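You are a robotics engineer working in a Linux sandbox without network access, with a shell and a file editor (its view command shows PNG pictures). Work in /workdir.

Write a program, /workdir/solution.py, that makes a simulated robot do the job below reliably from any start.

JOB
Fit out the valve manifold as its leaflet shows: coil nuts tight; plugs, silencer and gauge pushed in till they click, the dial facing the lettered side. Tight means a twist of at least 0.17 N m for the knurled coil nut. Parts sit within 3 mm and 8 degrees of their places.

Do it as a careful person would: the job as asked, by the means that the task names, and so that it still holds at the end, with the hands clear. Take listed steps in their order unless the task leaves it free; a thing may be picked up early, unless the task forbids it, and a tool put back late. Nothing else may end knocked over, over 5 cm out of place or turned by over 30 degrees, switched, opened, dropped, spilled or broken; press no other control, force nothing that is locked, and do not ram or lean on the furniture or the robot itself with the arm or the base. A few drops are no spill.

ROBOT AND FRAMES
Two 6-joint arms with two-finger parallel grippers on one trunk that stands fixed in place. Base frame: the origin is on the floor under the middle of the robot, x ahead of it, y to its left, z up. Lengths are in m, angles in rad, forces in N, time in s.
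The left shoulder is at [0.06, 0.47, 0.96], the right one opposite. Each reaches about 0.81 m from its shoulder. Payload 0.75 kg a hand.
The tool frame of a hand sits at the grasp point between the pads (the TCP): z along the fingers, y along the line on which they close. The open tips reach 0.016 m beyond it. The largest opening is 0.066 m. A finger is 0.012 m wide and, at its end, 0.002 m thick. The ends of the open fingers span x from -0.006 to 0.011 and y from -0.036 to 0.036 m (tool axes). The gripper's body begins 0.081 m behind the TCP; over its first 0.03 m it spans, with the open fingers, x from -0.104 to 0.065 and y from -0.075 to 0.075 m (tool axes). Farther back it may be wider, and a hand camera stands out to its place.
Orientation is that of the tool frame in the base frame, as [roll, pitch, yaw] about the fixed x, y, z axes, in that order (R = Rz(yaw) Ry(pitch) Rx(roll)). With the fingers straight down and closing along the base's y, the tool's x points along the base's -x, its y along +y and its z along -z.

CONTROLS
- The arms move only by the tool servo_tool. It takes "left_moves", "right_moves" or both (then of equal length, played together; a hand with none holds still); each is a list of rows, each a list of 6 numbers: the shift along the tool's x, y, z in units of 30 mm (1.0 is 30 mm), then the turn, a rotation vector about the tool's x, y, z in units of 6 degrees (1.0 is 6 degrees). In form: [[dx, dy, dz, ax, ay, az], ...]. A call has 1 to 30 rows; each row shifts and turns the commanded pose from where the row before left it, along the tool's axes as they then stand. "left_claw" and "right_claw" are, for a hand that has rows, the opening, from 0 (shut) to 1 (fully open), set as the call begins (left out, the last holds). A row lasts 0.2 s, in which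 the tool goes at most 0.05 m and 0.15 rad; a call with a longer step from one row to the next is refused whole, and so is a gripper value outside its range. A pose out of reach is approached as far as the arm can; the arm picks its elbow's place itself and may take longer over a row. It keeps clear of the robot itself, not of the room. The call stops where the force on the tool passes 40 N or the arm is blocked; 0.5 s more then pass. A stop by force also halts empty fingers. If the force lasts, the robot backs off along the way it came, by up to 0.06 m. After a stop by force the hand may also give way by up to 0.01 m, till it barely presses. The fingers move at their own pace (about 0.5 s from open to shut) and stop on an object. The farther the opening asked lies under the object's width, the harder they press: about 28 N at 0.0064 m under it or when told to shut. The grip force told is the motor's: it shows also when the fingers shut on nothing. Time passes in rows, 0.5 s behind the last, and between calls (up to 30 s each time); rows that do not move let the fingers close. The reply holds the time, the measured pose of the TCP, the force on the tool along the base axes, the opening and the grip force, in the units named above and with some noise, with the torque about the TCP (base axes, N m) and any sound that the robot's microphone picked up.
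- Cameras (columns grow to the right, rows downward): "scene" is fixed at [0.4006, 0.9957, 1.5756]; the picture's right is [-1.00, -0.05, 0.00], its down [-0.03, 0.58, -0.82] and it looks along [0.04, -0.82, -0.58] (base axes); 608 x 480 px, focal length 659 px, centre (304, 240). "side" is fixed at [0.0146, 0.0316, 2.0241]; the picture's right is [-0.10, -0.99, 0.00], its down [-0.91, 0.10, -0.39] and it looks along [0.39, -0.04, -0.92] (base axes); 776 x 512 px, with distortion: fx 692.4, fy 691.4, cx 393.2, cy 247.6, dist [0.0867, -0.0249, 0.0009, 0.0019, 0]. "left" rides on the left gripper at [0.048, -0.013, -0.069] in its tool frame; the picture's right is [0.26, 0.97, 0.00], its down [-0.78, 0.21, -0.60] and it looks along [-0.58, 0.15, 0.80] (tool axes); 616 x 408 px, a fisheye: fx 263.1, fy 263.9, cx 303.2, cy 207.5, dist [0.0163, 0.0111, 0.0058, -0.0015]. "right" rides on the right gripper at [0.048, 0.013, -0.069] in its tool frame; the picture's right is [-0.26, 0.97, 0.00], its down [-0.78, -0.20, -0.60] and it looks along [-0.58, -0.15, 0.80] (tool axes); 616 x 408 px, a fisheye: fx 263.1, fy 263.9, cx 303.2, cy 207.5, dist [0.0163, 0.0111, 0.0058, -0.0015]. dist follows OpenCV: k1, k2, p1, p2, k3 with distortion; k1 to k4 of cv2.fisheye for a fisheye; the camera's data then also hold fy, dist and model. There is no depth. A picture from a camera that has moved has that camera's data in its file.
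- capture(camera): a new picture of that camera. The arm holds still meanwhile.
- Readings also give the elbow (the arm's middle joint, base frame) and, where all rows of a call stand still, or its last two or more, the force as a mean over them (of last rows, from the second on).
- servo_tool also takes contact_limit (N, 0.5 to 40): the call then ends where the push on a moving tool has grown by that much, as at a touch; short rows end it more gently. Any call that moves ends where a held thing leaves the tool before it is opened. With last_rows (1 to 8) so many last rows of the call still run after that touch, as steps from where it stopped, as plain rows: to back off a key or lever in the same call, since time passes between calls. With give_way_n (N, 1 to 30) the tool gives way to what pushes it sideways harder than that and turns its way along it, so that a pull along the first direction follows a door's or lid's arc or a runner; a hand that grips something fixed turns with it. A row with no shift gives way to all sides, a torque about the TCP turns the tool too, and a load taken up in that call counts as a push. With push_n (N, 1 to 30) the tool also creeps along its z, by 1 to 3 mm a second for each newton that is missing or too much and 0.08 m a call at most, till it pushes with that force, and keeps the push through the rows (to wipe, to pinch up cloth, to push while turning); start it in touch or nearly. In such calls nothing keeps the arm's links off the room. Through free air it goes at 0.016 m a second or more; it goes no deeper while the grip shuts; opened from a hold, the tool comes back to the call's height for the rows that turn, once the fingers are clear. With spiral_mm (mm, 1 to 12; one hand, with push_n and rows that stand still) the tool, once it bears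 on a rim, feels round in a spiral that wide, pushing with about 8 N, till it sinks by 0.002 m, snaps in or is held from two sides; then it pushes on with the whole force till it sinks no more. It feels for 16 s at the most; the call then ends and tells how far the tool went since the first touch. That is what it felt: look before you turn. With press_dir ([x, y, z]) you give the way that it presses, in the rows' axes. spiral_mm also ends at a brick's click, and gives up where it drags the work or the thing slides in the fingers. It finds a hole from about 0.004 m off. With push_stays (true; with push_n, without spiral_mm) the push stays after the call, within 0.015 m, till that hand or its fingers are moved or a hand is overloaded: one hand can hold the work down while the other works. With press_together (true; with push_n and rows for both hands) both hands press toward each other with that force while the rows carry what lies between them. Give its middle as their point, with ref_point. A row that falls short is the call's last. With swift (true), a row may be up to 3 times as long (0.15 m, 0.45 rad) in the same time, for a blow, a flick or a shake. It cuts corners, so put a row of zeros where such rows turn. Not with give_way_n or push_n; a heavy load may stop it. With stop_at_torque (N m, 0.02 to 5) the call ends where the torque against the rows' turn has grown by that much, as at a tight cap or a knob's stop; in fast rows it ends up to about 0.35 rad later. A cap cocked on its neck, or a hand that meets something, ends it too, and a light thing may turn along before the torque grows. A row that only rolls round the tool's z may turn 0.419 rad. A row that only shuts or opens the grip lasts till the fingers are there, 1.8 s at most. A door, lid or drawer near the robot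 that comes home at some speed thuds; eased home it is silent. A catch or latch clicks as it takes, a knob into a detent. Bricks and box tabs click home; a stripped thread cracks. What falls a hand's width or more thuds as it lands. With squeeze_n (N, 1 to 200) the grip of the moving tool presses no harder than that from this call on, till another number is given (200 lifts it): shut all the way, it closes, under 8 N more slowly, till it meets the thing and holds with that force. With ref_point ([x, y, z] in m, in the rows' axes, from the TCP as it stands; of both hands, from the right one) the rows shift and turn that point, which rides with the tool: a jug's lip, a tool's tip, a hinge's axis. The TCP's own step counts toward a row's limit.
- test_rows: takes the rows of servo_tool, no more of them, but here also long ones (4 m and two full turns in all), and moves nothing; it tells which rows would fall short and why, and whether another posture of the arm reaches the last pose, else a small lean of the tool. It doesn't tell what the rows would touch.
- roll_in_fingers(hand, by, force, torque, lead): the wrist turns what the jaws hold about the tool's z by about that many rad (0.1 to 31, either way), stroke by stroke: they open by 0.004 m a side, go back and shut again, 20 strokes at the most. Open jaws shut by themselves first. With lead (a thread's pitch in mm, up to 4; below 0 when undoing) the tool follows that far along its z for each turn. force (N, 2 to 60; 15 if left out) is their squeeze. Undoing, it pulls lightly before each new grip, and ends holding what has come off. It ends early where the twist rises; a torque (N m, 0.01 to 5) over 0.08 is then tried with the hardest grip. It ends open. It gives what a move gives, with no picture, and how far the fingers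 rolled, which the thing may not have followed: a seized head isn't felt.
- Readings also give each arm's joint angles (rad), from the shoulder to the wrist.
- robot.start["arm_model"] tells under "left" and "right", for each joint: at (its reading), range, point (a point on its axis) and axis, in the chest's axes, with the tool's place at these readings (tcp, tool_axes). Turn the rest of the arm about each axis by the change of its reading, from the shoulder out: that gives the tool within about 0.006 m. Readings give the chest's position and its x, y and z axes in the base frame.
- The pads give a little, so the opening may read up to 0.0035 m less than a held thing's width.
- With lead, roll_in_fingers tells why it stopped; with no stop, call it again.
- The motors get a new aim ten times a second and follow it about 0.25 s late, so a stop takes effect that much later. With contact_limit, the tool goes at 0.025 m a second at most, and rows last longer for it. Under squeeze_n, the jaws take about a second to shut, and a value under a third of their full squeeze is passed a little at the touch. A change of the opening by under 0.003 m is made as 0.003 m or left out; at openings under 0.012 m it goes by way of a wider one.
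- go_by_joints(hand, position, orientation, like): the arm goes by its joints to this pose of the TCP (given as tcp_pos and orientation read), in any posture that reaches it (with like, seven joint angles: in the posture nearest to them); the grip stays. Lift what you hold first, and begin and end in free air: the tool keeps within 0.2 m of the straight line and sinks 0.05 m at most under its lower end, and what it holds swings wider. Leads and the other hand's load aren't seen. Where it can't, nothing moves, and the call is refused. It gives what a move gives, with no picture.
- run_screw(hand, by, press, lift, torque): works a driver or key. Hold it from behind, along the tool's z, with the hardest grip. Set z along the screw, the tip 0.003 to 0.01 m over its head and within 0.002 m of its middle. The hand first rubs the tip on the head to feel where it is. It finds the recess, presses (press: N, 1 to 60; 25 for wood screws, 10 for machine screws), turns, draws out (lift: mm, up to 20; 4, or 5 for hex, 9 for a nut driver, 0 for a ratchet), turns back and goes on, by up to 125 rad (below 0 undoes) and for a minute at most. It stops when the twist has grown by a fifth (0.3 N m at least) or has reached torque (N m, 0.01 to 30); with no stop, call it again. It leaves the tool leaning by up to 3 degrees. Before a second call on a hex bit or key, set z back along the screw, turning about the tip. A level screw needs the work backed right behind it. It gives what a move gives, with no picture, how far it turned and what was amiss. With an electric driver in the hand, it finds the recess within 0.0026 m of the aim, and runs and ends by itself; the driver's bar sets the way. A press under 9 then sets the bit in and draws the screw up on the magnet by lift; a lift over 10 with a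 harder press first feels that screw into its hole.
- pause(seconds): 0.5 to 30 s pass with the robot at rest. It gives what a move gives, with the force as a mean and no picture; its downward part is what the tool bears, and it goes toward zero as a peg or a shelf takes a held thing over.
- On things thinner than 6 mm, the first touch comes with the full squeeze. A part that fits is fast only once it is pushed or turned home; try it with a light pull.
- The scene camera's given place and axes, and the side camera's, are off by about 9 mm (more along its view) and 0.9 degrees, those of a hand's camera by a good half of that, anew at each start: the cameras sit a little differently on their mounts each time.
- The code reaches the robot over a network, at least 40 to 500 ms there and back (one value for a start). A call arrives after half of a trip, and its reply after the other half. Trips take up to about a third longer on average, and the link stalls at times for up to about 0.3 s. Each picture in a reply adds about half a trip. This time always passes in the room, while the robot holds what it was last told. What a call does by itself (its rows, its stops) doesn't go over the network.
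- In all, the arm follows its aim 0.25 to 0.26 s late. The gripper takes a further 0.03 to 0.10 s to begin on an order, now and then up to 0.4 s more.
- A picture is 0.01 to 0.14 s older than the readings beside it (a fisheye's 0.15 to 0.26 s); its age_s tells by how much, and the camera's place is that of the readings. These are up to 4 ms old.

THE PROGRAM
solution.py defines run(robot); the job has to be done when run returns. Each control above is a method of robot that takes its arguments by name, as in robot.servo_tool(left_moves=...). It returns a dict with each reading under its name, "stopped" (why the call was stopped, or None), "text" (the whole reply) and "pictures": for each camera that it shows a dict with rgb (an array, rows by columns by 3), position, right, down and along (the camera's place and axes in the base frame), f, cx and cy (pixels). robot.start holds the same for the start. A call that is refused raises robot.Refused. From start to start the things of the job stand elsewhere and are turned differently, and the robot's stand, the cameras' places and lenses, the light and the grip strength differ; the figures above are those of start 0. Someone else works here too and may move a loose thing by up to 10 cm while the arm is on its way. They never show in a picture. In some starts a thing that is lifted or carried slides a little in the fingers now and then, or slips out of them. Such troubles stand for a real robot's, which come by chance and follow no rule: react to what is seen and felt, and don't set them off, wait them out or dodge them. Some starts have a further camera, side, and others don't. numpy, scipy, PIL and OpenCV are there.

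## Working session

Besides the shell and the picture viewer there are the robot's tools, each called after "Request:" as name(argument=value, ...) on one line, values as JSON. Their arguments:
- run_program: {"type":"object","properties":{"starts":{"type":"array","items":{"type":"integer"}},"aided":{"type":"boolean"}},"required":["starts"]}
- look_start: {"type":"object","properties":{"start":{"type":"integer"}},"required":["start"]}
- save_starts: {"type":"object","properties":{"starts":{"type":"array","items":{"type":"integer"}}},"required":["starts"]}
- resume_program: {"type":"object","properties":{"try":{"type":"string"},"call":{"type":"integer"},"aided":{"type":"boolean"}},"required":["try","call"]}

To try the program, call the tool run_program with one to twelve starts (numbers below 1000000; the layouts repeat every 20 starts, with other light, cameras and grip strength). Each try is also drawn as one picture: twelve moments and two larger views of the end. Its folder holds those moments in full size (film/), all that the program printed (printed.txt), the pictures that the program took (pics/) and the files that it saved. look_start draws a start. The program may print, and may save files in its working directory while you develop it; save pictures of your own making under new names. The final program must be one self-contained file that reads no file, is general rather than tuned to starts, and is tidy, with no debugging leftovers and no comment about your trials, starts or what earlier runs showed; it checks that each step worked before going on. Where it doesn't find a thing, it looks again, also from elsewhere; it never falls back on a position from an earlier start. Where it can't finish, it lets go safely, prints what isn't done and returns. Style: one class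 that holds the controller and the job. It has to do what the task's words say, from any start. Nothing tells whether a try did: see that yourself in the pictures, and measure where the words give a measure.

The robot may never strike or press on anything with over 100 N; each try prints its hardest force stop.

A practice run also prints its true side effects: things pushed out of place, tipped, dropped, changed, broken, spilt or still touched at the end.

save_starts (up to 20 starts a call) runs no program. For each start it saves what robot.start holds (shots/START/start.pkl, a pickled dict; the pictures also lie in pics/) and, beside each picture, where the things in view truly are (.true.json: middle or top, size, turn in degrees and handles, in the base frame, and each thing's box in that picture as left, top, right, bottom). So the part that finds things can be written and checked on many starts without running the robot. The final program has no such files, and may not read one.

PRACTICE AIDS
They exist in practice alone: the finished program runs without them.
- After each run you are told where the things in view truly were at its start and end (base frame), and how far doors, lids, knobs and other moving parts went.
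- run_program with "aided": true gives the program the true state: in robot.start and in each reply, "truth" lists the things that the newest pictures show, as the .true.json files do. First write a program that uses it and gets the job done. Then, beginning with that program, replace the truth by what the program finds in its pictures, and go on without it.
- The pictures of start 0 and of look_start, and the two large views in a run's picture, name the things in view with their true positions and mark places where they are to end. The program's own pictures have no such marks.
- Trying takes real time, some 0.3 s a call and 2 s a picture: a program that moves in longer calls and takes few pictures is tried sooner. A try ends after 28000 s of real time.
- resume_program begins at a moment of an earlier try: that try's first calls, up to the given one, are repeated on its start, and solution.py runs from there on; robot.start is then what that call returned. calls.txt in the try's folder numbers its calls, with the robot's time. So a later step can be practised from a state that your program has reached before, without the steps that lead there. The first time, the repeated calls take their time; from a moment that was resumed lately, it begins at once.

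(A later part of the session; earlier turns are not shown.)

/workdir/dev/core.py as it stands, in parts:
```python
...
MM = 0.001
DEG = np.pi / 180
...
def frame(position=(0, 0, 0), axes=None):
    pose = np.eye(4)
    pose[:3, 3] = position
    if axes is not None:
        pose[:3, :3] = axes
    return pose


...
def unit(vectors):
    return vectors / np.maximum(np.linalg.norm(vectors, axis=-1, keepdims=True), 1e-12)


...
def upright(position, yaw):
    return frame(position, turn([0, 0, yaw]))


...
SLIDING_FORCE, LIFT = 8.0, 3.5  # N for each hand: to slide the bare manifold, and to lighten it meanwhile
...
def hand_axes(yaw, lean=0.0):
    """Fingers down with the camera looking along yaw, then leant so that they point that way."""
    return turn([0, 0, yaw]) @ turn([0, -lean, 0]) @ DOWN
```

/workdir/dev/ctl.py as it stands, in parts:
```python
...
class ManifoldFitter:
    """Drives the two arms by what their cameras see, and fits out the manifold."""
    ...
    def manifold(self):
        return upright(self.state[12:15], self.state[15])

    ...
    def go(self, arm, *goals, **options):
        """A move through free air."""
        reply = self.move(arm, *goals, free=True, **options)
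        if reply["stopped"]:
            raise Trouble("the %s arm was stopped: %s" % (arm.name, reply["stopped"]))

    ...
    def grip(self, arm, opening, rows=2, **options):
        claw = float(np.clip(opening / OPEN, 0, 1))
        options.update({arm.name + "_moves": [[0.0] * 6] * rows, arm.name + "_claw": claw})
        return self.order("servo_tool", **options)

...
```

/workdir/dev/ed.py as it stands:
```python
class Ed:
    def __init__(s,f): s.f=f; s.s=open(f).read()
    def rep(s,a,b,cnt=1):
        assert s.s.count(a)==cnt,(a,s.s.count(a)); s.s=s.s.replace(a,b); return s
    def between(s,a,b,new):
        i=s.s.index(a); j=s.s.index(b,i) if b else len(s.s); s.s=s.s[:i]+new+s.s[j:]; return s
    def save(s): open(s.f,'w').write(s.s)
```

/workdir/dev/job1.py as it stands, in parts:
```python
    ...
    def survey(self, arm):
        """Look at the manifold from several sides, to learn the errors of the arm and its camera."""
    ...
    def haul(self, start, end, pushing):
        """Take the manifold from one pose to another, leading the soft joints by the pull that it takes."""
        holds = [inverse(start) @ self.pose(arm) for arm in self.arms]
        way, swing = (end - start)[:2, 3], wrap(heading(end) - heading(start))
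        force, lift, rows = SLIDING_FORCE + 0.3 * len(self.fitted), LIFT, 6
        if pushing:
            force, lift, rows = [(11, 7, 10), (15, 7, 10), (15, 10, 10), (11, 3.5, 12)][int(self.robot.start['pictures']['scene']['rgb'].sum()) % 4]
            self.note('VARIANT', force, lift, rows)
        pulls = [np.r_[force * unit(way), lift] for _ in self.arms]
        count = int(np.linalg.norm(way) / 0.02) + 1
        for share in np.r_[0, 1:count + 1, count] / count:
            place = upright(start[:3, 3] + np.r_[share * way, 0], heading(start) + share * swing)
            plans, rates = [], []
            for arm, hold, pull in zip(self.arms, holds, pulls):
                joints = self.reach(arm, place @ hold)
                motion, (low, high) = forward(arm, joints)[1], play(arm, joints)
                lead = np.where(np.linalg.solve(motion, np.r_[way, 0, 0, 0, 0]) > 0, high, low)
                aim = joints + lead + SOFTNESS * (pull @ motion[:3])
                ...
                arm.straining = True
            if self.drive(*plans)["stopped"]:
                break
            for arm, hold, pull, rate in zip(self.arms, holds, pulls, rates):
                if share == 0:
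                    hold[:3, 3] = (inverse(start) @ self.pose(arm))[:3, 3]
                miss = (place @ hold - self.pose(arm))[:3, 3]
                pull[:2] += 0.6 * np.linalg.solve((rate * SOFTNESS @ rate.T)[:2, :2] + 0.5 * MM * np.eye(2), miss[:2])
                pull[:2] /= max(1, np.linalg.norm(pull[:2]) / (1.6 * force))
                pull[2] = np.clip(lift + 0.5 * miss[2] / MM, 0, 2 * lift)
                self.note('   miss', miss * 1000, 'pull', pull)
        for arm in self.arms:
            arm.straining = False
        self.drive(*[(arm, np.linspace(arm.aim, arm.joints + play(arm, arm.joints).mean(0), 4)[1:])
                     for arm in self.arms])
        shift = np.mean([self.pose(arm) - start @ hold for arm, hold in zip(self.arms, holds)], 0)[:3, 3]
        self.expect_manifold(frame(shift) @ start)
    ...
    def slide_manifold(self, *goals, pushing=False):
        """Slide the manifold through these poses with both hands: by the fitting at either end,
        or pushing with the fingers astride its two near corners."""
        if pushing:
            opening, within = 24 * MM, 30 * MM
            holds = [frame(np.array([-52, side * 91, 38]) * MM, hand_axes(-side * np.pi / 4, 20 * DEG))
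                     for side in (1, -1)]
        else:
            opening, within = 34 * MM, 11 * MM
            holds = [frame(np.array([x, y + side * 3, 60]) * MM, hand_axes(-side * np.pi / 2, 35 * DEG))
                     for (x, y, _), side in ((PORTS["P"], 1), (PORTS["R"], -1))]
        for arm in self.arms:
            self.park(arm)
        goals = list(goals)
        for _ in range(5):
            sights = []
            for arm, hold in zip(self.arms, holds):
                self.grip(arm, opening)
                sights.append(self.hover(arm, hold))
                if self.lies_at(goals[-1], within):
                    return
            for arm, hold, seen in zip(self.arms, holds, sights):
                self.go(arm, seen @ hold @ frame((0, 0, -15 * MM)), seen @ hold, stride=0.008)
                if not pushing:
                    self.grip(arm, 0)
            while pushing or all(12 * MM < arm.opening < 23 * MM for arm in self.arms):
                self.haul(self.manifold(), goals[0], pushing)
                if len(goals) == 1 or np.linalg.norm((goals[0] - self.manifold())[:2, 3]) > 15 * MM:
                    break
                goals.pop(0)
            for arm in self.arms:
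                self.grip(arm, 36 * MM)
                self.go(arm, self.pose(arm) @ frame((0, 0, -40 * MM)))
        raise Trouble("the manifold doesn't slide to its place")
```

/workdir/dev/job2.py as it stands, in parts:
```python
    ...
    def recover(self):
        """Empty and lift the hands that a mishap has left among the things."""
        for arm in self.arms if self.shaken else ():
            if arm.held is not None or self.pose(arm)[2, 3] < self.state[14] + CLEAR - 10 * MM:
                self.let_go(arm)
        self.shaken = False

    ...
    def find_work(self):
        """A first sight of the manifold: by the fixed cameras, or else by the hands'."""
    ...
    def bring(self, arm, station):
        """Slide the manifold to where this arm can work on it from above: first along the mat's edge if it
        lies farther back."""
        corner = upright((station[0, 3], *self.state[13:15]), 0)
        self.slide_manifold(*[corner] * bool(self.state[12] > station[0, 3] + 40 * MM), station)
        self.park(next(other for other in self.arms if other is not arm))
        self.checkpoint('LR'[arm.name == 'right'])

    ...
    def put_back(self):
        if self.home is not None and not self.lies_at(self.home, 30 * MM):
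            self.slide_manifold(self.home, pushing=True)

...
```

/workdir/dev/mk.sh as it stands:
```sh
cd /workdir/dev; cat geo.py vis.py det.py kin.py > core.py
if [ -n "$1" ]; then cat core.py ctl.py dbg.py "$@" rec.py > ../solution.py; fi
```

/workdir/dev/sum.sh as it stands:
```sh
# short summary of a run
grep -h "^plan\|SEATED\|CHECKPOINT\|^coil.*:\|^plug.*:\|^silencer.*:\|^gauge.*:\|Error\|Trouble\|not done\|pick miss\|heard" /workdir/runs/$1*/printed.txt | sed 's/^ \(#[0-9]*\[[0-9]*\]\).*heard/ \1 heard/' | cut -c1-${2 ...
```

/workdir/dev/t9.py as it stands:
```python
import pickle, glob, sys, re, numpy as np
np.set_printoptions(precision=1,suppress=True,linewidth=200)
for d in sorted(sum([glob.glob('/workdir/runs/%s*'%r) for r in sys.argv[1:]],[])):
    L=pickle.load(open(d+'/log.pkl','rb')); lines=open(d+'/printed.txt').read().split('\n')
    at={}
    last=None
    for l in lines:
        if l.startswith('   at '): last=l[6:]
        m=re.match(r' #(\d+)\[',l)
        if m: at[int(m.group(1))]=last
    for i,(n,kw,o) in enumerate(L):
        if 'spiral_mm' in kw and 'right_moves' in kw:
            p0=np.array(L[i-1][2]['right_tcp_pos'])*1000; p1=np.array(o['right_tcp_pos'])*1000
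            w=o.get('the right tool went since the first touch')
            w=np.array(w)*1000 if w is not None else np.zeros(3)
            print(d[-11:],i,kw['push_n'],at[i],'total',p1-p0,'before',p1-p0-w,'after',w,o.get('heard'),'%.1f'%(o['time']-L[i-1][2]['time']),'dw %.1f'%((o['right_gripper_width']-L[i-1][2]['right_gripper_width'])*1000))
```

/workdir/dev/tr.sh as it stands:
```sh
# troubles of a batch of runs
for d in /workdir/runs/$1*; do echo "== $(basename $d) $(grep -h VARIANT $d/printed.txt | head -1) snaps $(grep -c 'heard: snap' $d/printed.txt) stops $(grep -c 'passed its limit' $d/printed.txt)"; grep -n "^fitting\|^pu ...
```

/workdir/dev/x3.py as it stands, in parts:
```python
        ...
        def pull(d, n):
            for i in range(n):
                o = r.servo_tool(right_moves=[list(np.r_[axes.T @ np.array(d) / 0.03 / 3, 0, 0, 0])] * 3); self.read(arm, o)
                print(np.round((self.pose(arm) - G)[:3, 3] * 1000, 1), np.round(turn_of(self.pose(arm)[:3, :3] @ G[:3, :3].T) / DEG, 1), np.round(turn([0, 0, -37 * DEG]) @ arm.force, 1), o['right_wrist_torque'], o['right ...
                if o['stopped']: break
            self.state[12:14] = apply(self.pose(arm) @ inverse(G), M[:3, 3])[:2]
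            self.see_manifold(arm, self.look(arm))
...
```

```bash
cd /workdir/dev; python3 - <<'E'
from ed import Ed
e=Ed('job1.py')
e.between('''        force, lift, rows = SLIDING''','''        count = int(np.linalg.norm(way)''','''        force, lift, rows, spread = SLIDING_FORCE + 0.3 * len(self.fitted), LIFT, 6, 0
        if pushing:
            force, lift, rows, spread = self.variant[:4]
        pulls = [np.r_[force * unit(way) + [0, side * spread], lift] for side in (1, -1)]
''')
e.rep("pull[:2] /= max(1, np.linalg.norm(pull[:2]) / (1.6 * force))","pull[:2] /= max(1, np.linalg.norm(pull[:2]) / (1.6 * force + spread))")
e.rep("hand_axes(-side * np.pi / 4, 20 * DEG))","hand_axes(-side * np.pi / 4, self.variant[4] * DEG))")
e.rep('''                self.grip(arm, 36 * MM)
                self.go(''','''                self.grip(arm, 36 * MM)
            for arm in self.arms:
                self.go(''')
e.save()
E
cat > rec.py <<'E'


import pickle, traceback, time, builtins
np.set_printoptions(suppress=True, linewidth=200)
_out = open('dbg.txt', 'w', buffering=1)
def print(*a):
    builtins.print(*a, file=_out)
class Rec:
    def __init__(s, r):
        s.r = r; s.start = r.start; s.Refused = r.Refused; s.log = [('start', {}, r.start)]
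    def __getattr__(s, n):
        def f(**kw):
            o = getattr(s.r, n)(**kw); s.log.append((n, kw, o)); return o
        return f
_run = run
def run(robot):
    r = Rec(robot)
    try: _run(r)
    except Exception: print(traceback.format_exc()[-600:]); builtins.print('CRASH')
    pickle.dump(r.log, open('log.pkl', 'wb'))
E
sed -i 's/printed.txt/dbg.txt/g' sum.sh sh.sh tr.sh res.sh t9.py
cat > xp.py <<'E'


def run(robot):
    self = ManifoldFitter(robot)
    self.find_work()
    for arm in self.arms:
        self.survey(arm)
    self.home = self.manifold()
    self.checkpoint = lambda name: None
    V = [(10, 3.5, 8, 0, 20), (10, 3.5, 8, 7, 20), (10, 3.5, 8, 13, 20), (10, 3.5, 8, 7, 28)]
    k = int(robot.start['pictures']['scene']['rgb'].sum()) % 4
    for self.variant in V[k:] + V[:k]:
        try:
            self.bring(self.arms[1], upright((0.425, -0.065, self.state[14]), 0))
            print('VARIANT', self.variant)
            self.put_back()
        except Trouble as t:
            print('TROUBLE', t); self.shaken = True; self.recover()
        print('END')
E
sh mk.sh job1.py job2.py xp.py; df -h /workdir | tail -1; du -sh ../runs
```

```text
/dev/vda        252G  4.9G   77G   6% /
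3.3G	../runs
```

Request:
run_program(starts=[48,53])

```text
start 48: the program ran to its end; ended at 799 s after 419 calls; force stops 13, the hardest at 40 N; side effects: none; picture: runs/035_start48/film.png
truly, at the start (base frame, m): solenoid coil middle [0.572, 0.267, 0.766], turned -20.0 degrees; solenoid coil middle [0.577, 0.193, 0.766], turned -98.0 degrees; solenoid coil middle [0.571, 0.121, 0.766], turned -170.0 degrees; knurled coil nut middle [0.49, 0.26, 0.755], turned -90.0 degrees; knurled coil nut middle [0.49, 0.194, 0.755], turned -90.0 degrees; knurled coil nut middle [0.49, 0.128, 0.755], turned -90.0 degrees; pressure gauge middle [0.59, -0.21, 0.787], turned -90.0 degrees; blanking plug middle [0.52, -0.21, 0.772], turned -90.0 degrees; blanking plug middle [0.52, -0.29, 0.772], turned -90.0 degrees; bronze silencer middle [0.59, -0.29, 0.78], turned -90.0 degrees; valve manifold middle [0.55, -0.03, 0.79], turned -90.0 degrees; valve kit board middle [0.52, -0.03, 0.754], turned -90.0 degrees
truly, at the end (base frame, m): solenoid coil middle [0.574, 0.266, 0.766], turned -20.0 degrees; solenoid coil middle [0.578, 0.192, 0.766], turned -98.0 degrees; solenoid coil middle [0.573, 0.121, 0.766], turned -170.0 degrees; knurled coil nut middle [0.491, 0.259, 0.755], turned -90.0 degrees; knurled coil nut middle [0.492, 0.193, 0.755], turned -90.0 degrees; knurled coil nut middle [0.492, 0.127, 0.755], turned -90.0 degrees; pressure gauge middle [0.592, -0.211, 0.787], turned -90.0 degrees; blanking plug middle [0.522, -0.211, 0.772], turned -90.0 degrees; blanking plug middle [0.522, -0.291, 0.772], turned -90.0 degrees; bronze silencer middle [0.592, -0.291, 0.78], turned -90.0 degrees; valve kit board middle [0.522, -0.031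, 0.754], turned -90.0 degrees; valve manifold middle [0.534, -0.038, 0.79], turned -94.0 degrees; towel middle [0.796, 0.195, 0.759], its own corners [[0.779, 0.186, 0.741], [0.737, 0.111, 0.752], [0.846, 0.11, 0.741], [0.881, 0.313, 0.741]], 25% lying open; leaflet middle [0.843, -0.205, 0.873], turned -105.0 degrees; sliding jaw middle [0.61, 0.478, 0.751], turned 92.0 degrees; clamping knob middle [0.697, 0.458, 0.758], turned -90.0 degrees

start 53: the program ran to its end; ended at 556 s after 338 calls; force stops 9, the hardest at 40 N; side effects: none; picture: runs/035_start53/film.png
truly, at the start (base frame, m): solenoid coil middle [0.572, 0.267, 0.766], turned -20.0 degrees; solenoid coil middle [0.577, 0.193, 0.766], turned -98.0 degrees; solenoid coil middle [0.571, 0.121, 0.766], turned -170.0 degrees; knurled coil nut middle [0.49, 0.26, 0.755], turned -90.0 degrees; knurled coil nut middle [0.49, 0.194, 0.755], turned -90.0 degrees; knurled coil nut middle [0.49, 0.128, 0.755], turned -90.0 degrees; pressure gauge middle [0.59, -0.21, 0.787], turned -90.0 degrees; blanking plug middle [0.52, -0.21, 0.772], turned -90.0 degrees; blanking plug middle [0.52, -0.29, 0.772], turned -90.0 degrees; bronze silencer middle [0.59, -0.29, 0.78], turned -90.0 degrees; valve manifold middle [0.55, -0.03, 0.79], turned -90.0 degrees; valve kit board middle [0.52, -0.03, 0.754], turned -90.0 degrees
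truly, at the end (base frame, m): solenoid coil middle [0.574, 0.266, 0.766], turned -20.0 degrees; solenoid coil middle [0.579, 0.192, 0.766], turned -98.0 degrees; solenoid coil middle [0.573, 0.12, 0.766], turned -170.0 degrees; knurled coil nut middle [0.492, 0.259, 0.755], turned -90.0 degrees; knurled coil nut middle [0.492, 0.193, 0.755], turned -90.0 degrees; knurled coil nut middle [0.492, 0.127, 0.755], turned -90.0 degrees; pressure gauge middle [0.592, -0.211, 0.787], turned -90.0 degrees; blanking plug middle [0.522, -0.211, 0.772], turned -90.0 degrees; blanking plug middle [0.522, -0.291, 0.772], turned -90.0 degrees; bronze silencer middle [0.592, -0.291, 0.78], turned -90.0 degrees; valve kit board middle [0.522, -0.031, 0.754], turned -90.0 degrees; valve manifold middle [0.55, -0.037, 0.79], turned -90.0 degrees; towel middle [0.796, 0.195, 0.759], its own corners [[0.779, 0.186, 0.741], [0.737, 0.111, 0.752], [0.846, 0.11, 0.741], [0.881, 0.313, 0.741]], 25% lying open; leaflet middle [0.831, -0.205, 0.873], turned -83.0 degrees; sliding jaw middle [0.61, 0.478, 0.751], turned 92.0 degrees; clamping knob middle [0.697, 0.458, 0.758], turned -90.0 degrees
```

```bash
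cd /workdir/dev; cat > pb.sh <<'E'
for d in /workdir/runs/$1*; do sed -n '/^VARIANT/,/^END/p' $d/dbg.txt | awk '/^VARIANT/{printf "\n%s\n",$0} /TROUBLE/{print} /servo (8|10|12) / && /w [12]/{match($0,/F \[[^]]*\]/); f=substr($0,RSTART+3,RLENGTH-4); split(f,a," "); if($0~/limit/) printf "%sSTOP ",$2; else if ($0~/stopped/) printf "%sX ",$2; else printf "%s%.0f ",$2,sqrt(a[1]^2+a[2]^2+a[3]^2)} /^slide miss/{m=$0} /^END/{print m}'; done
E
sh pb.sh 035
```

```text
VARIANT (10, 3.5, 8, 7, 20)
l12 r15 l12 r25 lSTOP rSTOP l5 l14 l18 r10 l24 r29 lSTOP rSTOP l17 l4 l13 r11 l12 r36 lSTOP rSTOP l4 l17 l5 l17 r13 l13 r31 lSTOP rSTOP l4 l19 l4 l12 r12 l4 r40 lSTOP rSTOP TROUBLE the manifold doesn't slide to its place
slide miss [-43.96 -21.58  -1.5    0.     0.   -84.29]

VARIANT (10, 3.5, 8, 13, 20)
l18 r15 lSTOP rSTOP l17 r7 l14 r15 lSTOP rSTOP l16 l16 r13 lSTOP rSTOP l17 l6 l17 r15 lSTOP rSTOP l16 l5 r4 l19 r13 lSTOP rSTOP TROUBLE the manifold doesn't slide to its place
slide miss [-75.1  -27.49  -1.97   0.     0.    33.03]

VARIANT (10, 3.5, 8, 7, 28)
TROUBLE a place is out of the right arm's reach
slide miss [-120.28  -32.27   -1.71    0.      0.     -9.54]

VARIANT (10, 3.5, 8, 0, 20)
l19 r12 l20 r29 lSTOP rSTOP l10 r9 l23 r31 l24 r32 lSTOP rSTOP l18 r15 l26 r38 lSTOP rSTOP slide miss [-15.09  -7.21  -2.37   0.     0.   -67.46]

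VARIANT (10, 3.5, 8, 7, 20)
l17 r12 l22 r25 l24 r31 lSTOP rSTOP l12 r8 l10 r30 lSTOP rSTOP l5 l19 l7 l15 r13 l14 r37 lSTOP rSTOP l21 l6 l13 r11 l11 r39 lSTOP rSTOP l21 l5 l16 r10 lSTOP rSTOP TROUBLE the manifold doesn't slide to its place
slide miss [ -35.96  -20.94   -1.38    0.      0.   -104.18]

VARIANT (10, 3.5, 8, 7, 28)
TROUBLE a place is out of the right arm's reach
slide miss [-118.72  -28.75   -0.85    0.      0.     37.7 ]

VARIANT (10, 3.5, 8, 0, 20)
l11 r10 l24 r27 l21 r27 l25 r31 l25 r29 l24 r29 l30 r36 l30 r35 l30 r27 slide miss [-0.04 -6.8  -1.1   0.    0.    2.82]
```

```bash
cd /workdir/dev; python3 - <<'E'
from ed import Ed
e=Ed('job1.py')
e.between('''            opening, within = 24 * MM, 30 * MM''','''        else:
            opening, within = 34''','''            opening, within = 34 * MM, 20 * MM
            holds = [frame(np.array(self.variant[4]) * MM, hand_axes(-np.pi / 2, 35 * DEG)),
                     frame(np.array([-30, -69, 60]) * MM, hand_axes(np.pi / 2, 35 * DEG))]
''')
e.rep('''                if not pushing:
                    self.grip(arm, 0)
            while pushing or all(''','''                self.grip(arm, 0)
            while all(''')
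e.save()
E
sed -i 's/^    V = .*/    V = [(10, 3.5, 8, 0, (-30, 69, 60)), (9, 8, 8, 0, (-30, 69, 60)), (10, 3.5, 8, 0, (0, 102, 36)), (9, 7, 8, 6, (0, 102, 36))]/' xp.py
sh mk.sh job1.py job2.py xp.py; python3 - <<'E'
import cv2,numpy as np,glob
d='/workdir/runs/035_start53/'
ims=[cv2.imread(d+'fit%03d.jpg'%i) for i in (2,9)]
cv2.imwrite('/tmp/a.png',np.hstack([i[100:700,250:1000] for i in ims]))
E
```

```text
(no output)
```

View /tmp/a.png

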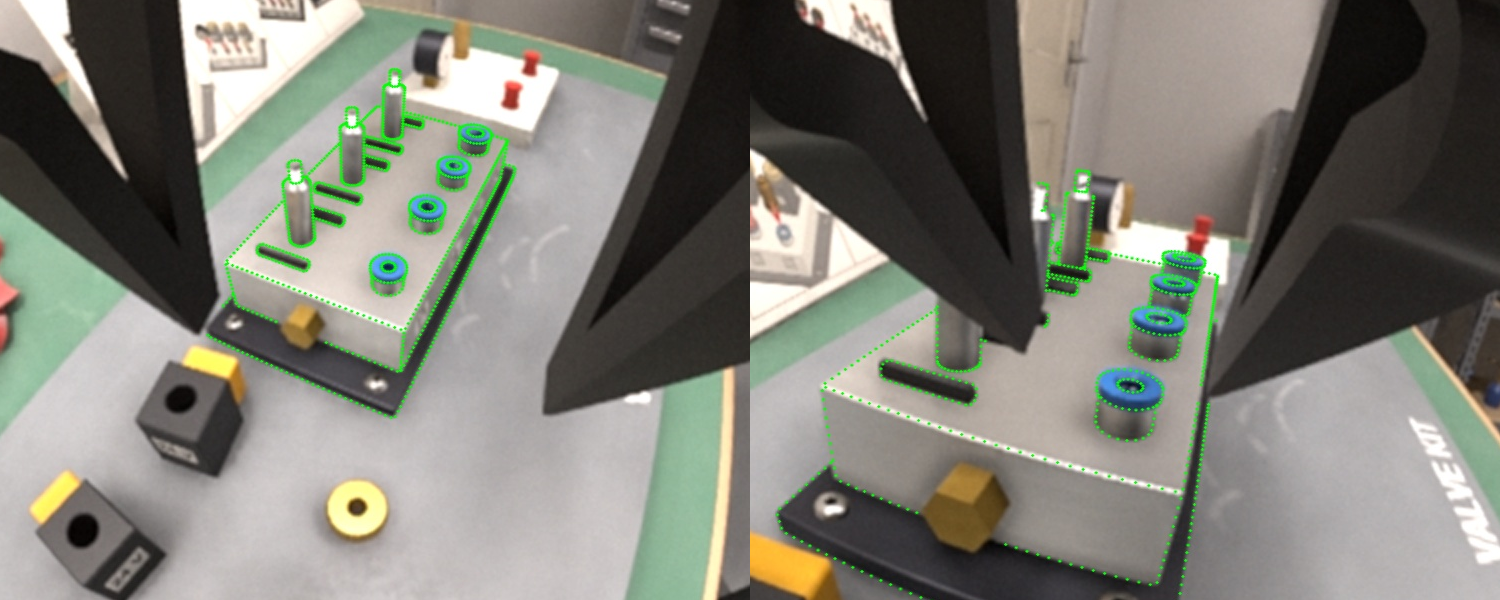

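```bash
cd /workdir/dev; ls; wc -l geo.py vis.py det.py kin.py ctl.py dbg.py job1.py job2.py xt.py xp.py rec.py; cat mk.sh; cat job1.py
```

```text
a10.py
a2.py
a3.py
a4.py
a5.py
a6.py
a7.py
a8.py
a9.py
armerr.pkl
armerr.py
armerr2.py
b.py
b2.py
ba0.py
core.py
ctl.py
dbg.py
det.py
devtools.py
drop.py
e1.py
e2.py
e3.py
e4.py
ed.py
explib.py
fing0.py
fing1.py
fitm.py
fitp.py
fitp_left.pkl
fitp_right.pkl
geo.py
job1.py
job2.py
kin.py
m0.pkl
mk.sh
mont.py
old
pb.sh
rec.py
res.sh
sh.sh
sum.sh
t1.py
t10.py
t2.py
t3.py
t4.py
t5.py
t6.py
t7.py
t8.py
t9.py
tau.pkl
tr.sh
vis.py
x1.py
x2.py
x3.py
x4.py
x5.py
xh.py
xp.py
xt.py
zoom.py
  276 geo.py
  206 vis.py
  161 det.py
   71 kin.py
  248 ctl.py
   49 dbg.py
  138 job1.py
  534 job2.py
    4 xt.py
   19 xp.py
   20 rec.py
 1726 total
cd /workdir/dev; cat geo.py vis.py det.py kin.py > core.py
if [ -n "$1" ]; then cat core.py ctl.py dbg.py "$@" rec.py > ../solution.py; fi

    # ------------------------------------------------------------ finding the manifold

    def viewpoints(self, arm, centre):
        """Tool poses from which the hand's camera has a place on the mat in view."""
        toward, side = bearing(arm, centre), np.sign(arm.points[0, 1])
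        for back, across, height, yaw, lean in ((0.09, 0, 0.19, 0, 18), (0.15, 0.06, 0.15, -35, 5),
                                                (0.06, -0.05, 0.17, 30, 25), (0.07, 0, 0.15, 0, 25)):
            for more in np.arange(0, 0.3, 0.02):
                pose = frame(centre + turn([0, 0, toward]) @ [-back - more, across * side, height],
                             hand_axes(toward + side * yaw * DEG, lean * DEG + more))
                if self.joints_for(arm, pose, margin=0.2) is not None:
                    yield pose
                    break

    def survey(self, arm):
        """Look at the manifold from several sides, to learn the errors of the arm and its camera."""
        sights = 0
        self.park(arm)
        for pose in self.viewpoints(arm, self.state[12:15].copy()):
            self.travel(arm, pose)
            view = self.look(arm)
            self.learn_mount(arm, view)
            sights += self.see_manifold(arm, view) is not None
        self.park(arm)
        if sights < 2:
            raise Trouble("the %s hand's camera doesn't find the manifold" % arm.name)

    def sight_manifold(self, arm):
        """The manifold as the hand sees it from here, or else from higher up."""
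        seen = self.see_manifold(arm, self.look(arm))
        for pose in self.viewpoints(arm, self.state[12:15].copy()) if seen is None else ():
            self.travel(arm, pose)
            if self.see_manifold(arm, self.look(arm)) is not None:
                return None
        if seen is None:
            raise Trouble("the manifold is not to be seen")
        return seen

    def park(self, arm):
        goal = frame([0.36, np.sign(arm.points[0, 1]) * 0.42, self.state[14] + 0.25], DOWN)
        if np.linalg.norm((goal - self.pose(arm))[:3, 3]) > 30 * MM:
            self.travel(arm, goal)

    # ------------------------------------------------------------ sliding the manifold

    def expect_manifold(self, pose):
        """The manifold has been moved, to about this pose."""
        self.state[[12, 13, 15]] = pose[0, 3], pose[1, 3], heading(pose)
        self.doubt += np.diag(np.r_[np.zeros(12), 0.02, 0.02, 0.0005, 0.1] ** 2)

    def haul(self, start, end, pushing):
        """Take the manifold from one pose to another, leading the soft joints by the pull that it takes."""
        holds = [inverse(start) @ self.pose(arm) for arm in self.arms]
        way, swing = (end - start)[:2, 3], wrap(heading(end) - heading(start))
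        force, lift, rows, spread = SLIDING_FORCE + 0.3 * len(self.fitted), LIFT, 6, 0
        if pushing:
            force, lift, rows, spread = self.variant[:4]
        pulls = [np.r_[force * unit(way) + [0, side * spread], lift] for side in (1, -1)]
        count = int(np.linalg.norm(way) / 0.02) + 1
        for share in np.r_[0, 1:count + 1, count] / count:
            place = upright(start[:3, 3] + np.r_[share * way, 0], heading(start) + share * swing)
            plans, rates = [], []
            for arm, hold, pull in zip(self.arms, holds, pulls):
                joints = self.reach(arm, place @ hold)
                motion, (low, high) = forward(arm, joints)[1], play(arm, joints)
                lead = np.where(np.linalg.solve(motion, np.r_[way, 0, 0, 0, 0]) > 0, high, low)
                aim = joints + lead + SOFTNESS * (pull @ motion[:3])
                plans.append((arm, np.linspace(arm.aim, aim, rows + 1)[1:]))
                rates.append(motion[:3])
                arm.straining = True
            if self.drive(*plans)["stopped"]:
                break
            for arm, hold, pull, rate in zip(self.arms, holds, pulls, rates):
                if share == 0:
                    hold[:3, 3] = (inverse(start) @ self.pose(arm))[:3, 3]
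                miss = (place @ hold - self.pose(arm))[:3, 3]
                pull[:2] += 0.6 * np.linalg.solve((rate * SOFTNESS @ rate.T)[:2, :2] + 0.5 * MM * np.eye(2), miss[:2])
                pull[:2] /= max(1, np.linalg.norm(pull[:2]) / (1.6 * force + spread))
                pull[2] = np.clip(lift + 0.5 * miss[2] / MM, 0, 2 * lift)
                self.note('   miss', miss * 1000, 'pull', pull)
        for arm in self.arms:
            arm.straining = False
        self.drive(*[(arm, np.linspace(arm.aim, arm.joints + play(arm, arm.joints).mean(0), 4)[1:])
                     for arm in self.arms])
        shift = np.mean([self.pose(arm) - start @ hold for arm, hold in zip(self.arms, holds)], 0)[:3, 3]
        self.expect_manifold(frame(shift) @ start)

    def hover(self, arm, hold):
        """Bring the hand before a place on the manifold. Returns the manifold as the hand sees it."""
        for _ in range(4):
            goal = self.manifold() @ hold @ frame((0, 0, -40 * MM))
            if np.linalg.norm((goal - self.pose(arm))[:3, 3]) > 15 * MM:
                self.travel(arm, goal)
            seen = self.sight_manifold(arm)
            if seen is not None and np.linalg.norm((seen @ hold - self.pose(arm))[:3, 3]) < 60 * MM:
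                return seen
        raise Trouble("the %s hand can't get to the manifold" % arm.name)

    def lies_at(self, goal, within):
        miss = step_of(inverse(goal) @ self.manifold())
        self.note('slide miss', miss * 1000)
        return np.linalg.norm(miss[:2]) < within and abs(miss[5]) < within / 0.12

    def slide_manifold(self, *goals, pushing=False):
        """Slide the manifold through these poses with both hands: by the fitting at either end,
        or pushing with the fingers astride its two near corners."""
        if pushing:
            opening, within = 34 * MM, 20 * MM
            holds = [frame(np.array(self.variant[4]) * MM, hand_axes(-np.pi / 2, 35 * DEG)),
                     frame(np.array([-30, -69, 60]) * MM, hand_axes(np.pi / 2, 35 * DEG))]
        else:
            opening, within = 34 * MM, 11 * MM
            holds = [frame(np.array([x, y + side * 3, 60]) * MM, hand_axes(-side * np.pi / 2, 35 * DEG))
                     for (x, y, _), side in ((PORTS["P"], 1), (PORTS["R"], -1))]
        for arm in self.arms:
            self.park(arm)
        goals = list(goals)
        for _ in range(5):
            sights = []
            for arm, hold in zip(self.arms, holds):
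                self.grip(arm, opening)
                sights.append(self.hover(arm, hold))
                if self.lies_at(goals[-1], within):
                    return
            for arm, hold, seen in zip(self.arms, holds, sights):
                self.go(arm, seen @ hold @ frame((0, 0, -15 * MM)), seen @ hold, stride=0.008)
                self.grip(arm, 0)
            while all(12 * MM < arm.opening < 23 * MM for arm in self.arms):
                self.haul(self.manifold(), goals[0], pushing)
                if len(goals) == 1 or np.linalg.norm((goals[0] - self.manifold())[:2, 3]) > 15 * MM:
                    break
                goals.pop(0)
            for arm in self.arms:
                self.grip(arm, 36 * MM)
            for arm in self.arms:
                self.go(arm, self.pose(arm) @ frame((0, 0, -40 * MM)))
        raise Trouble("the manifold doesn't slide to its place")
```

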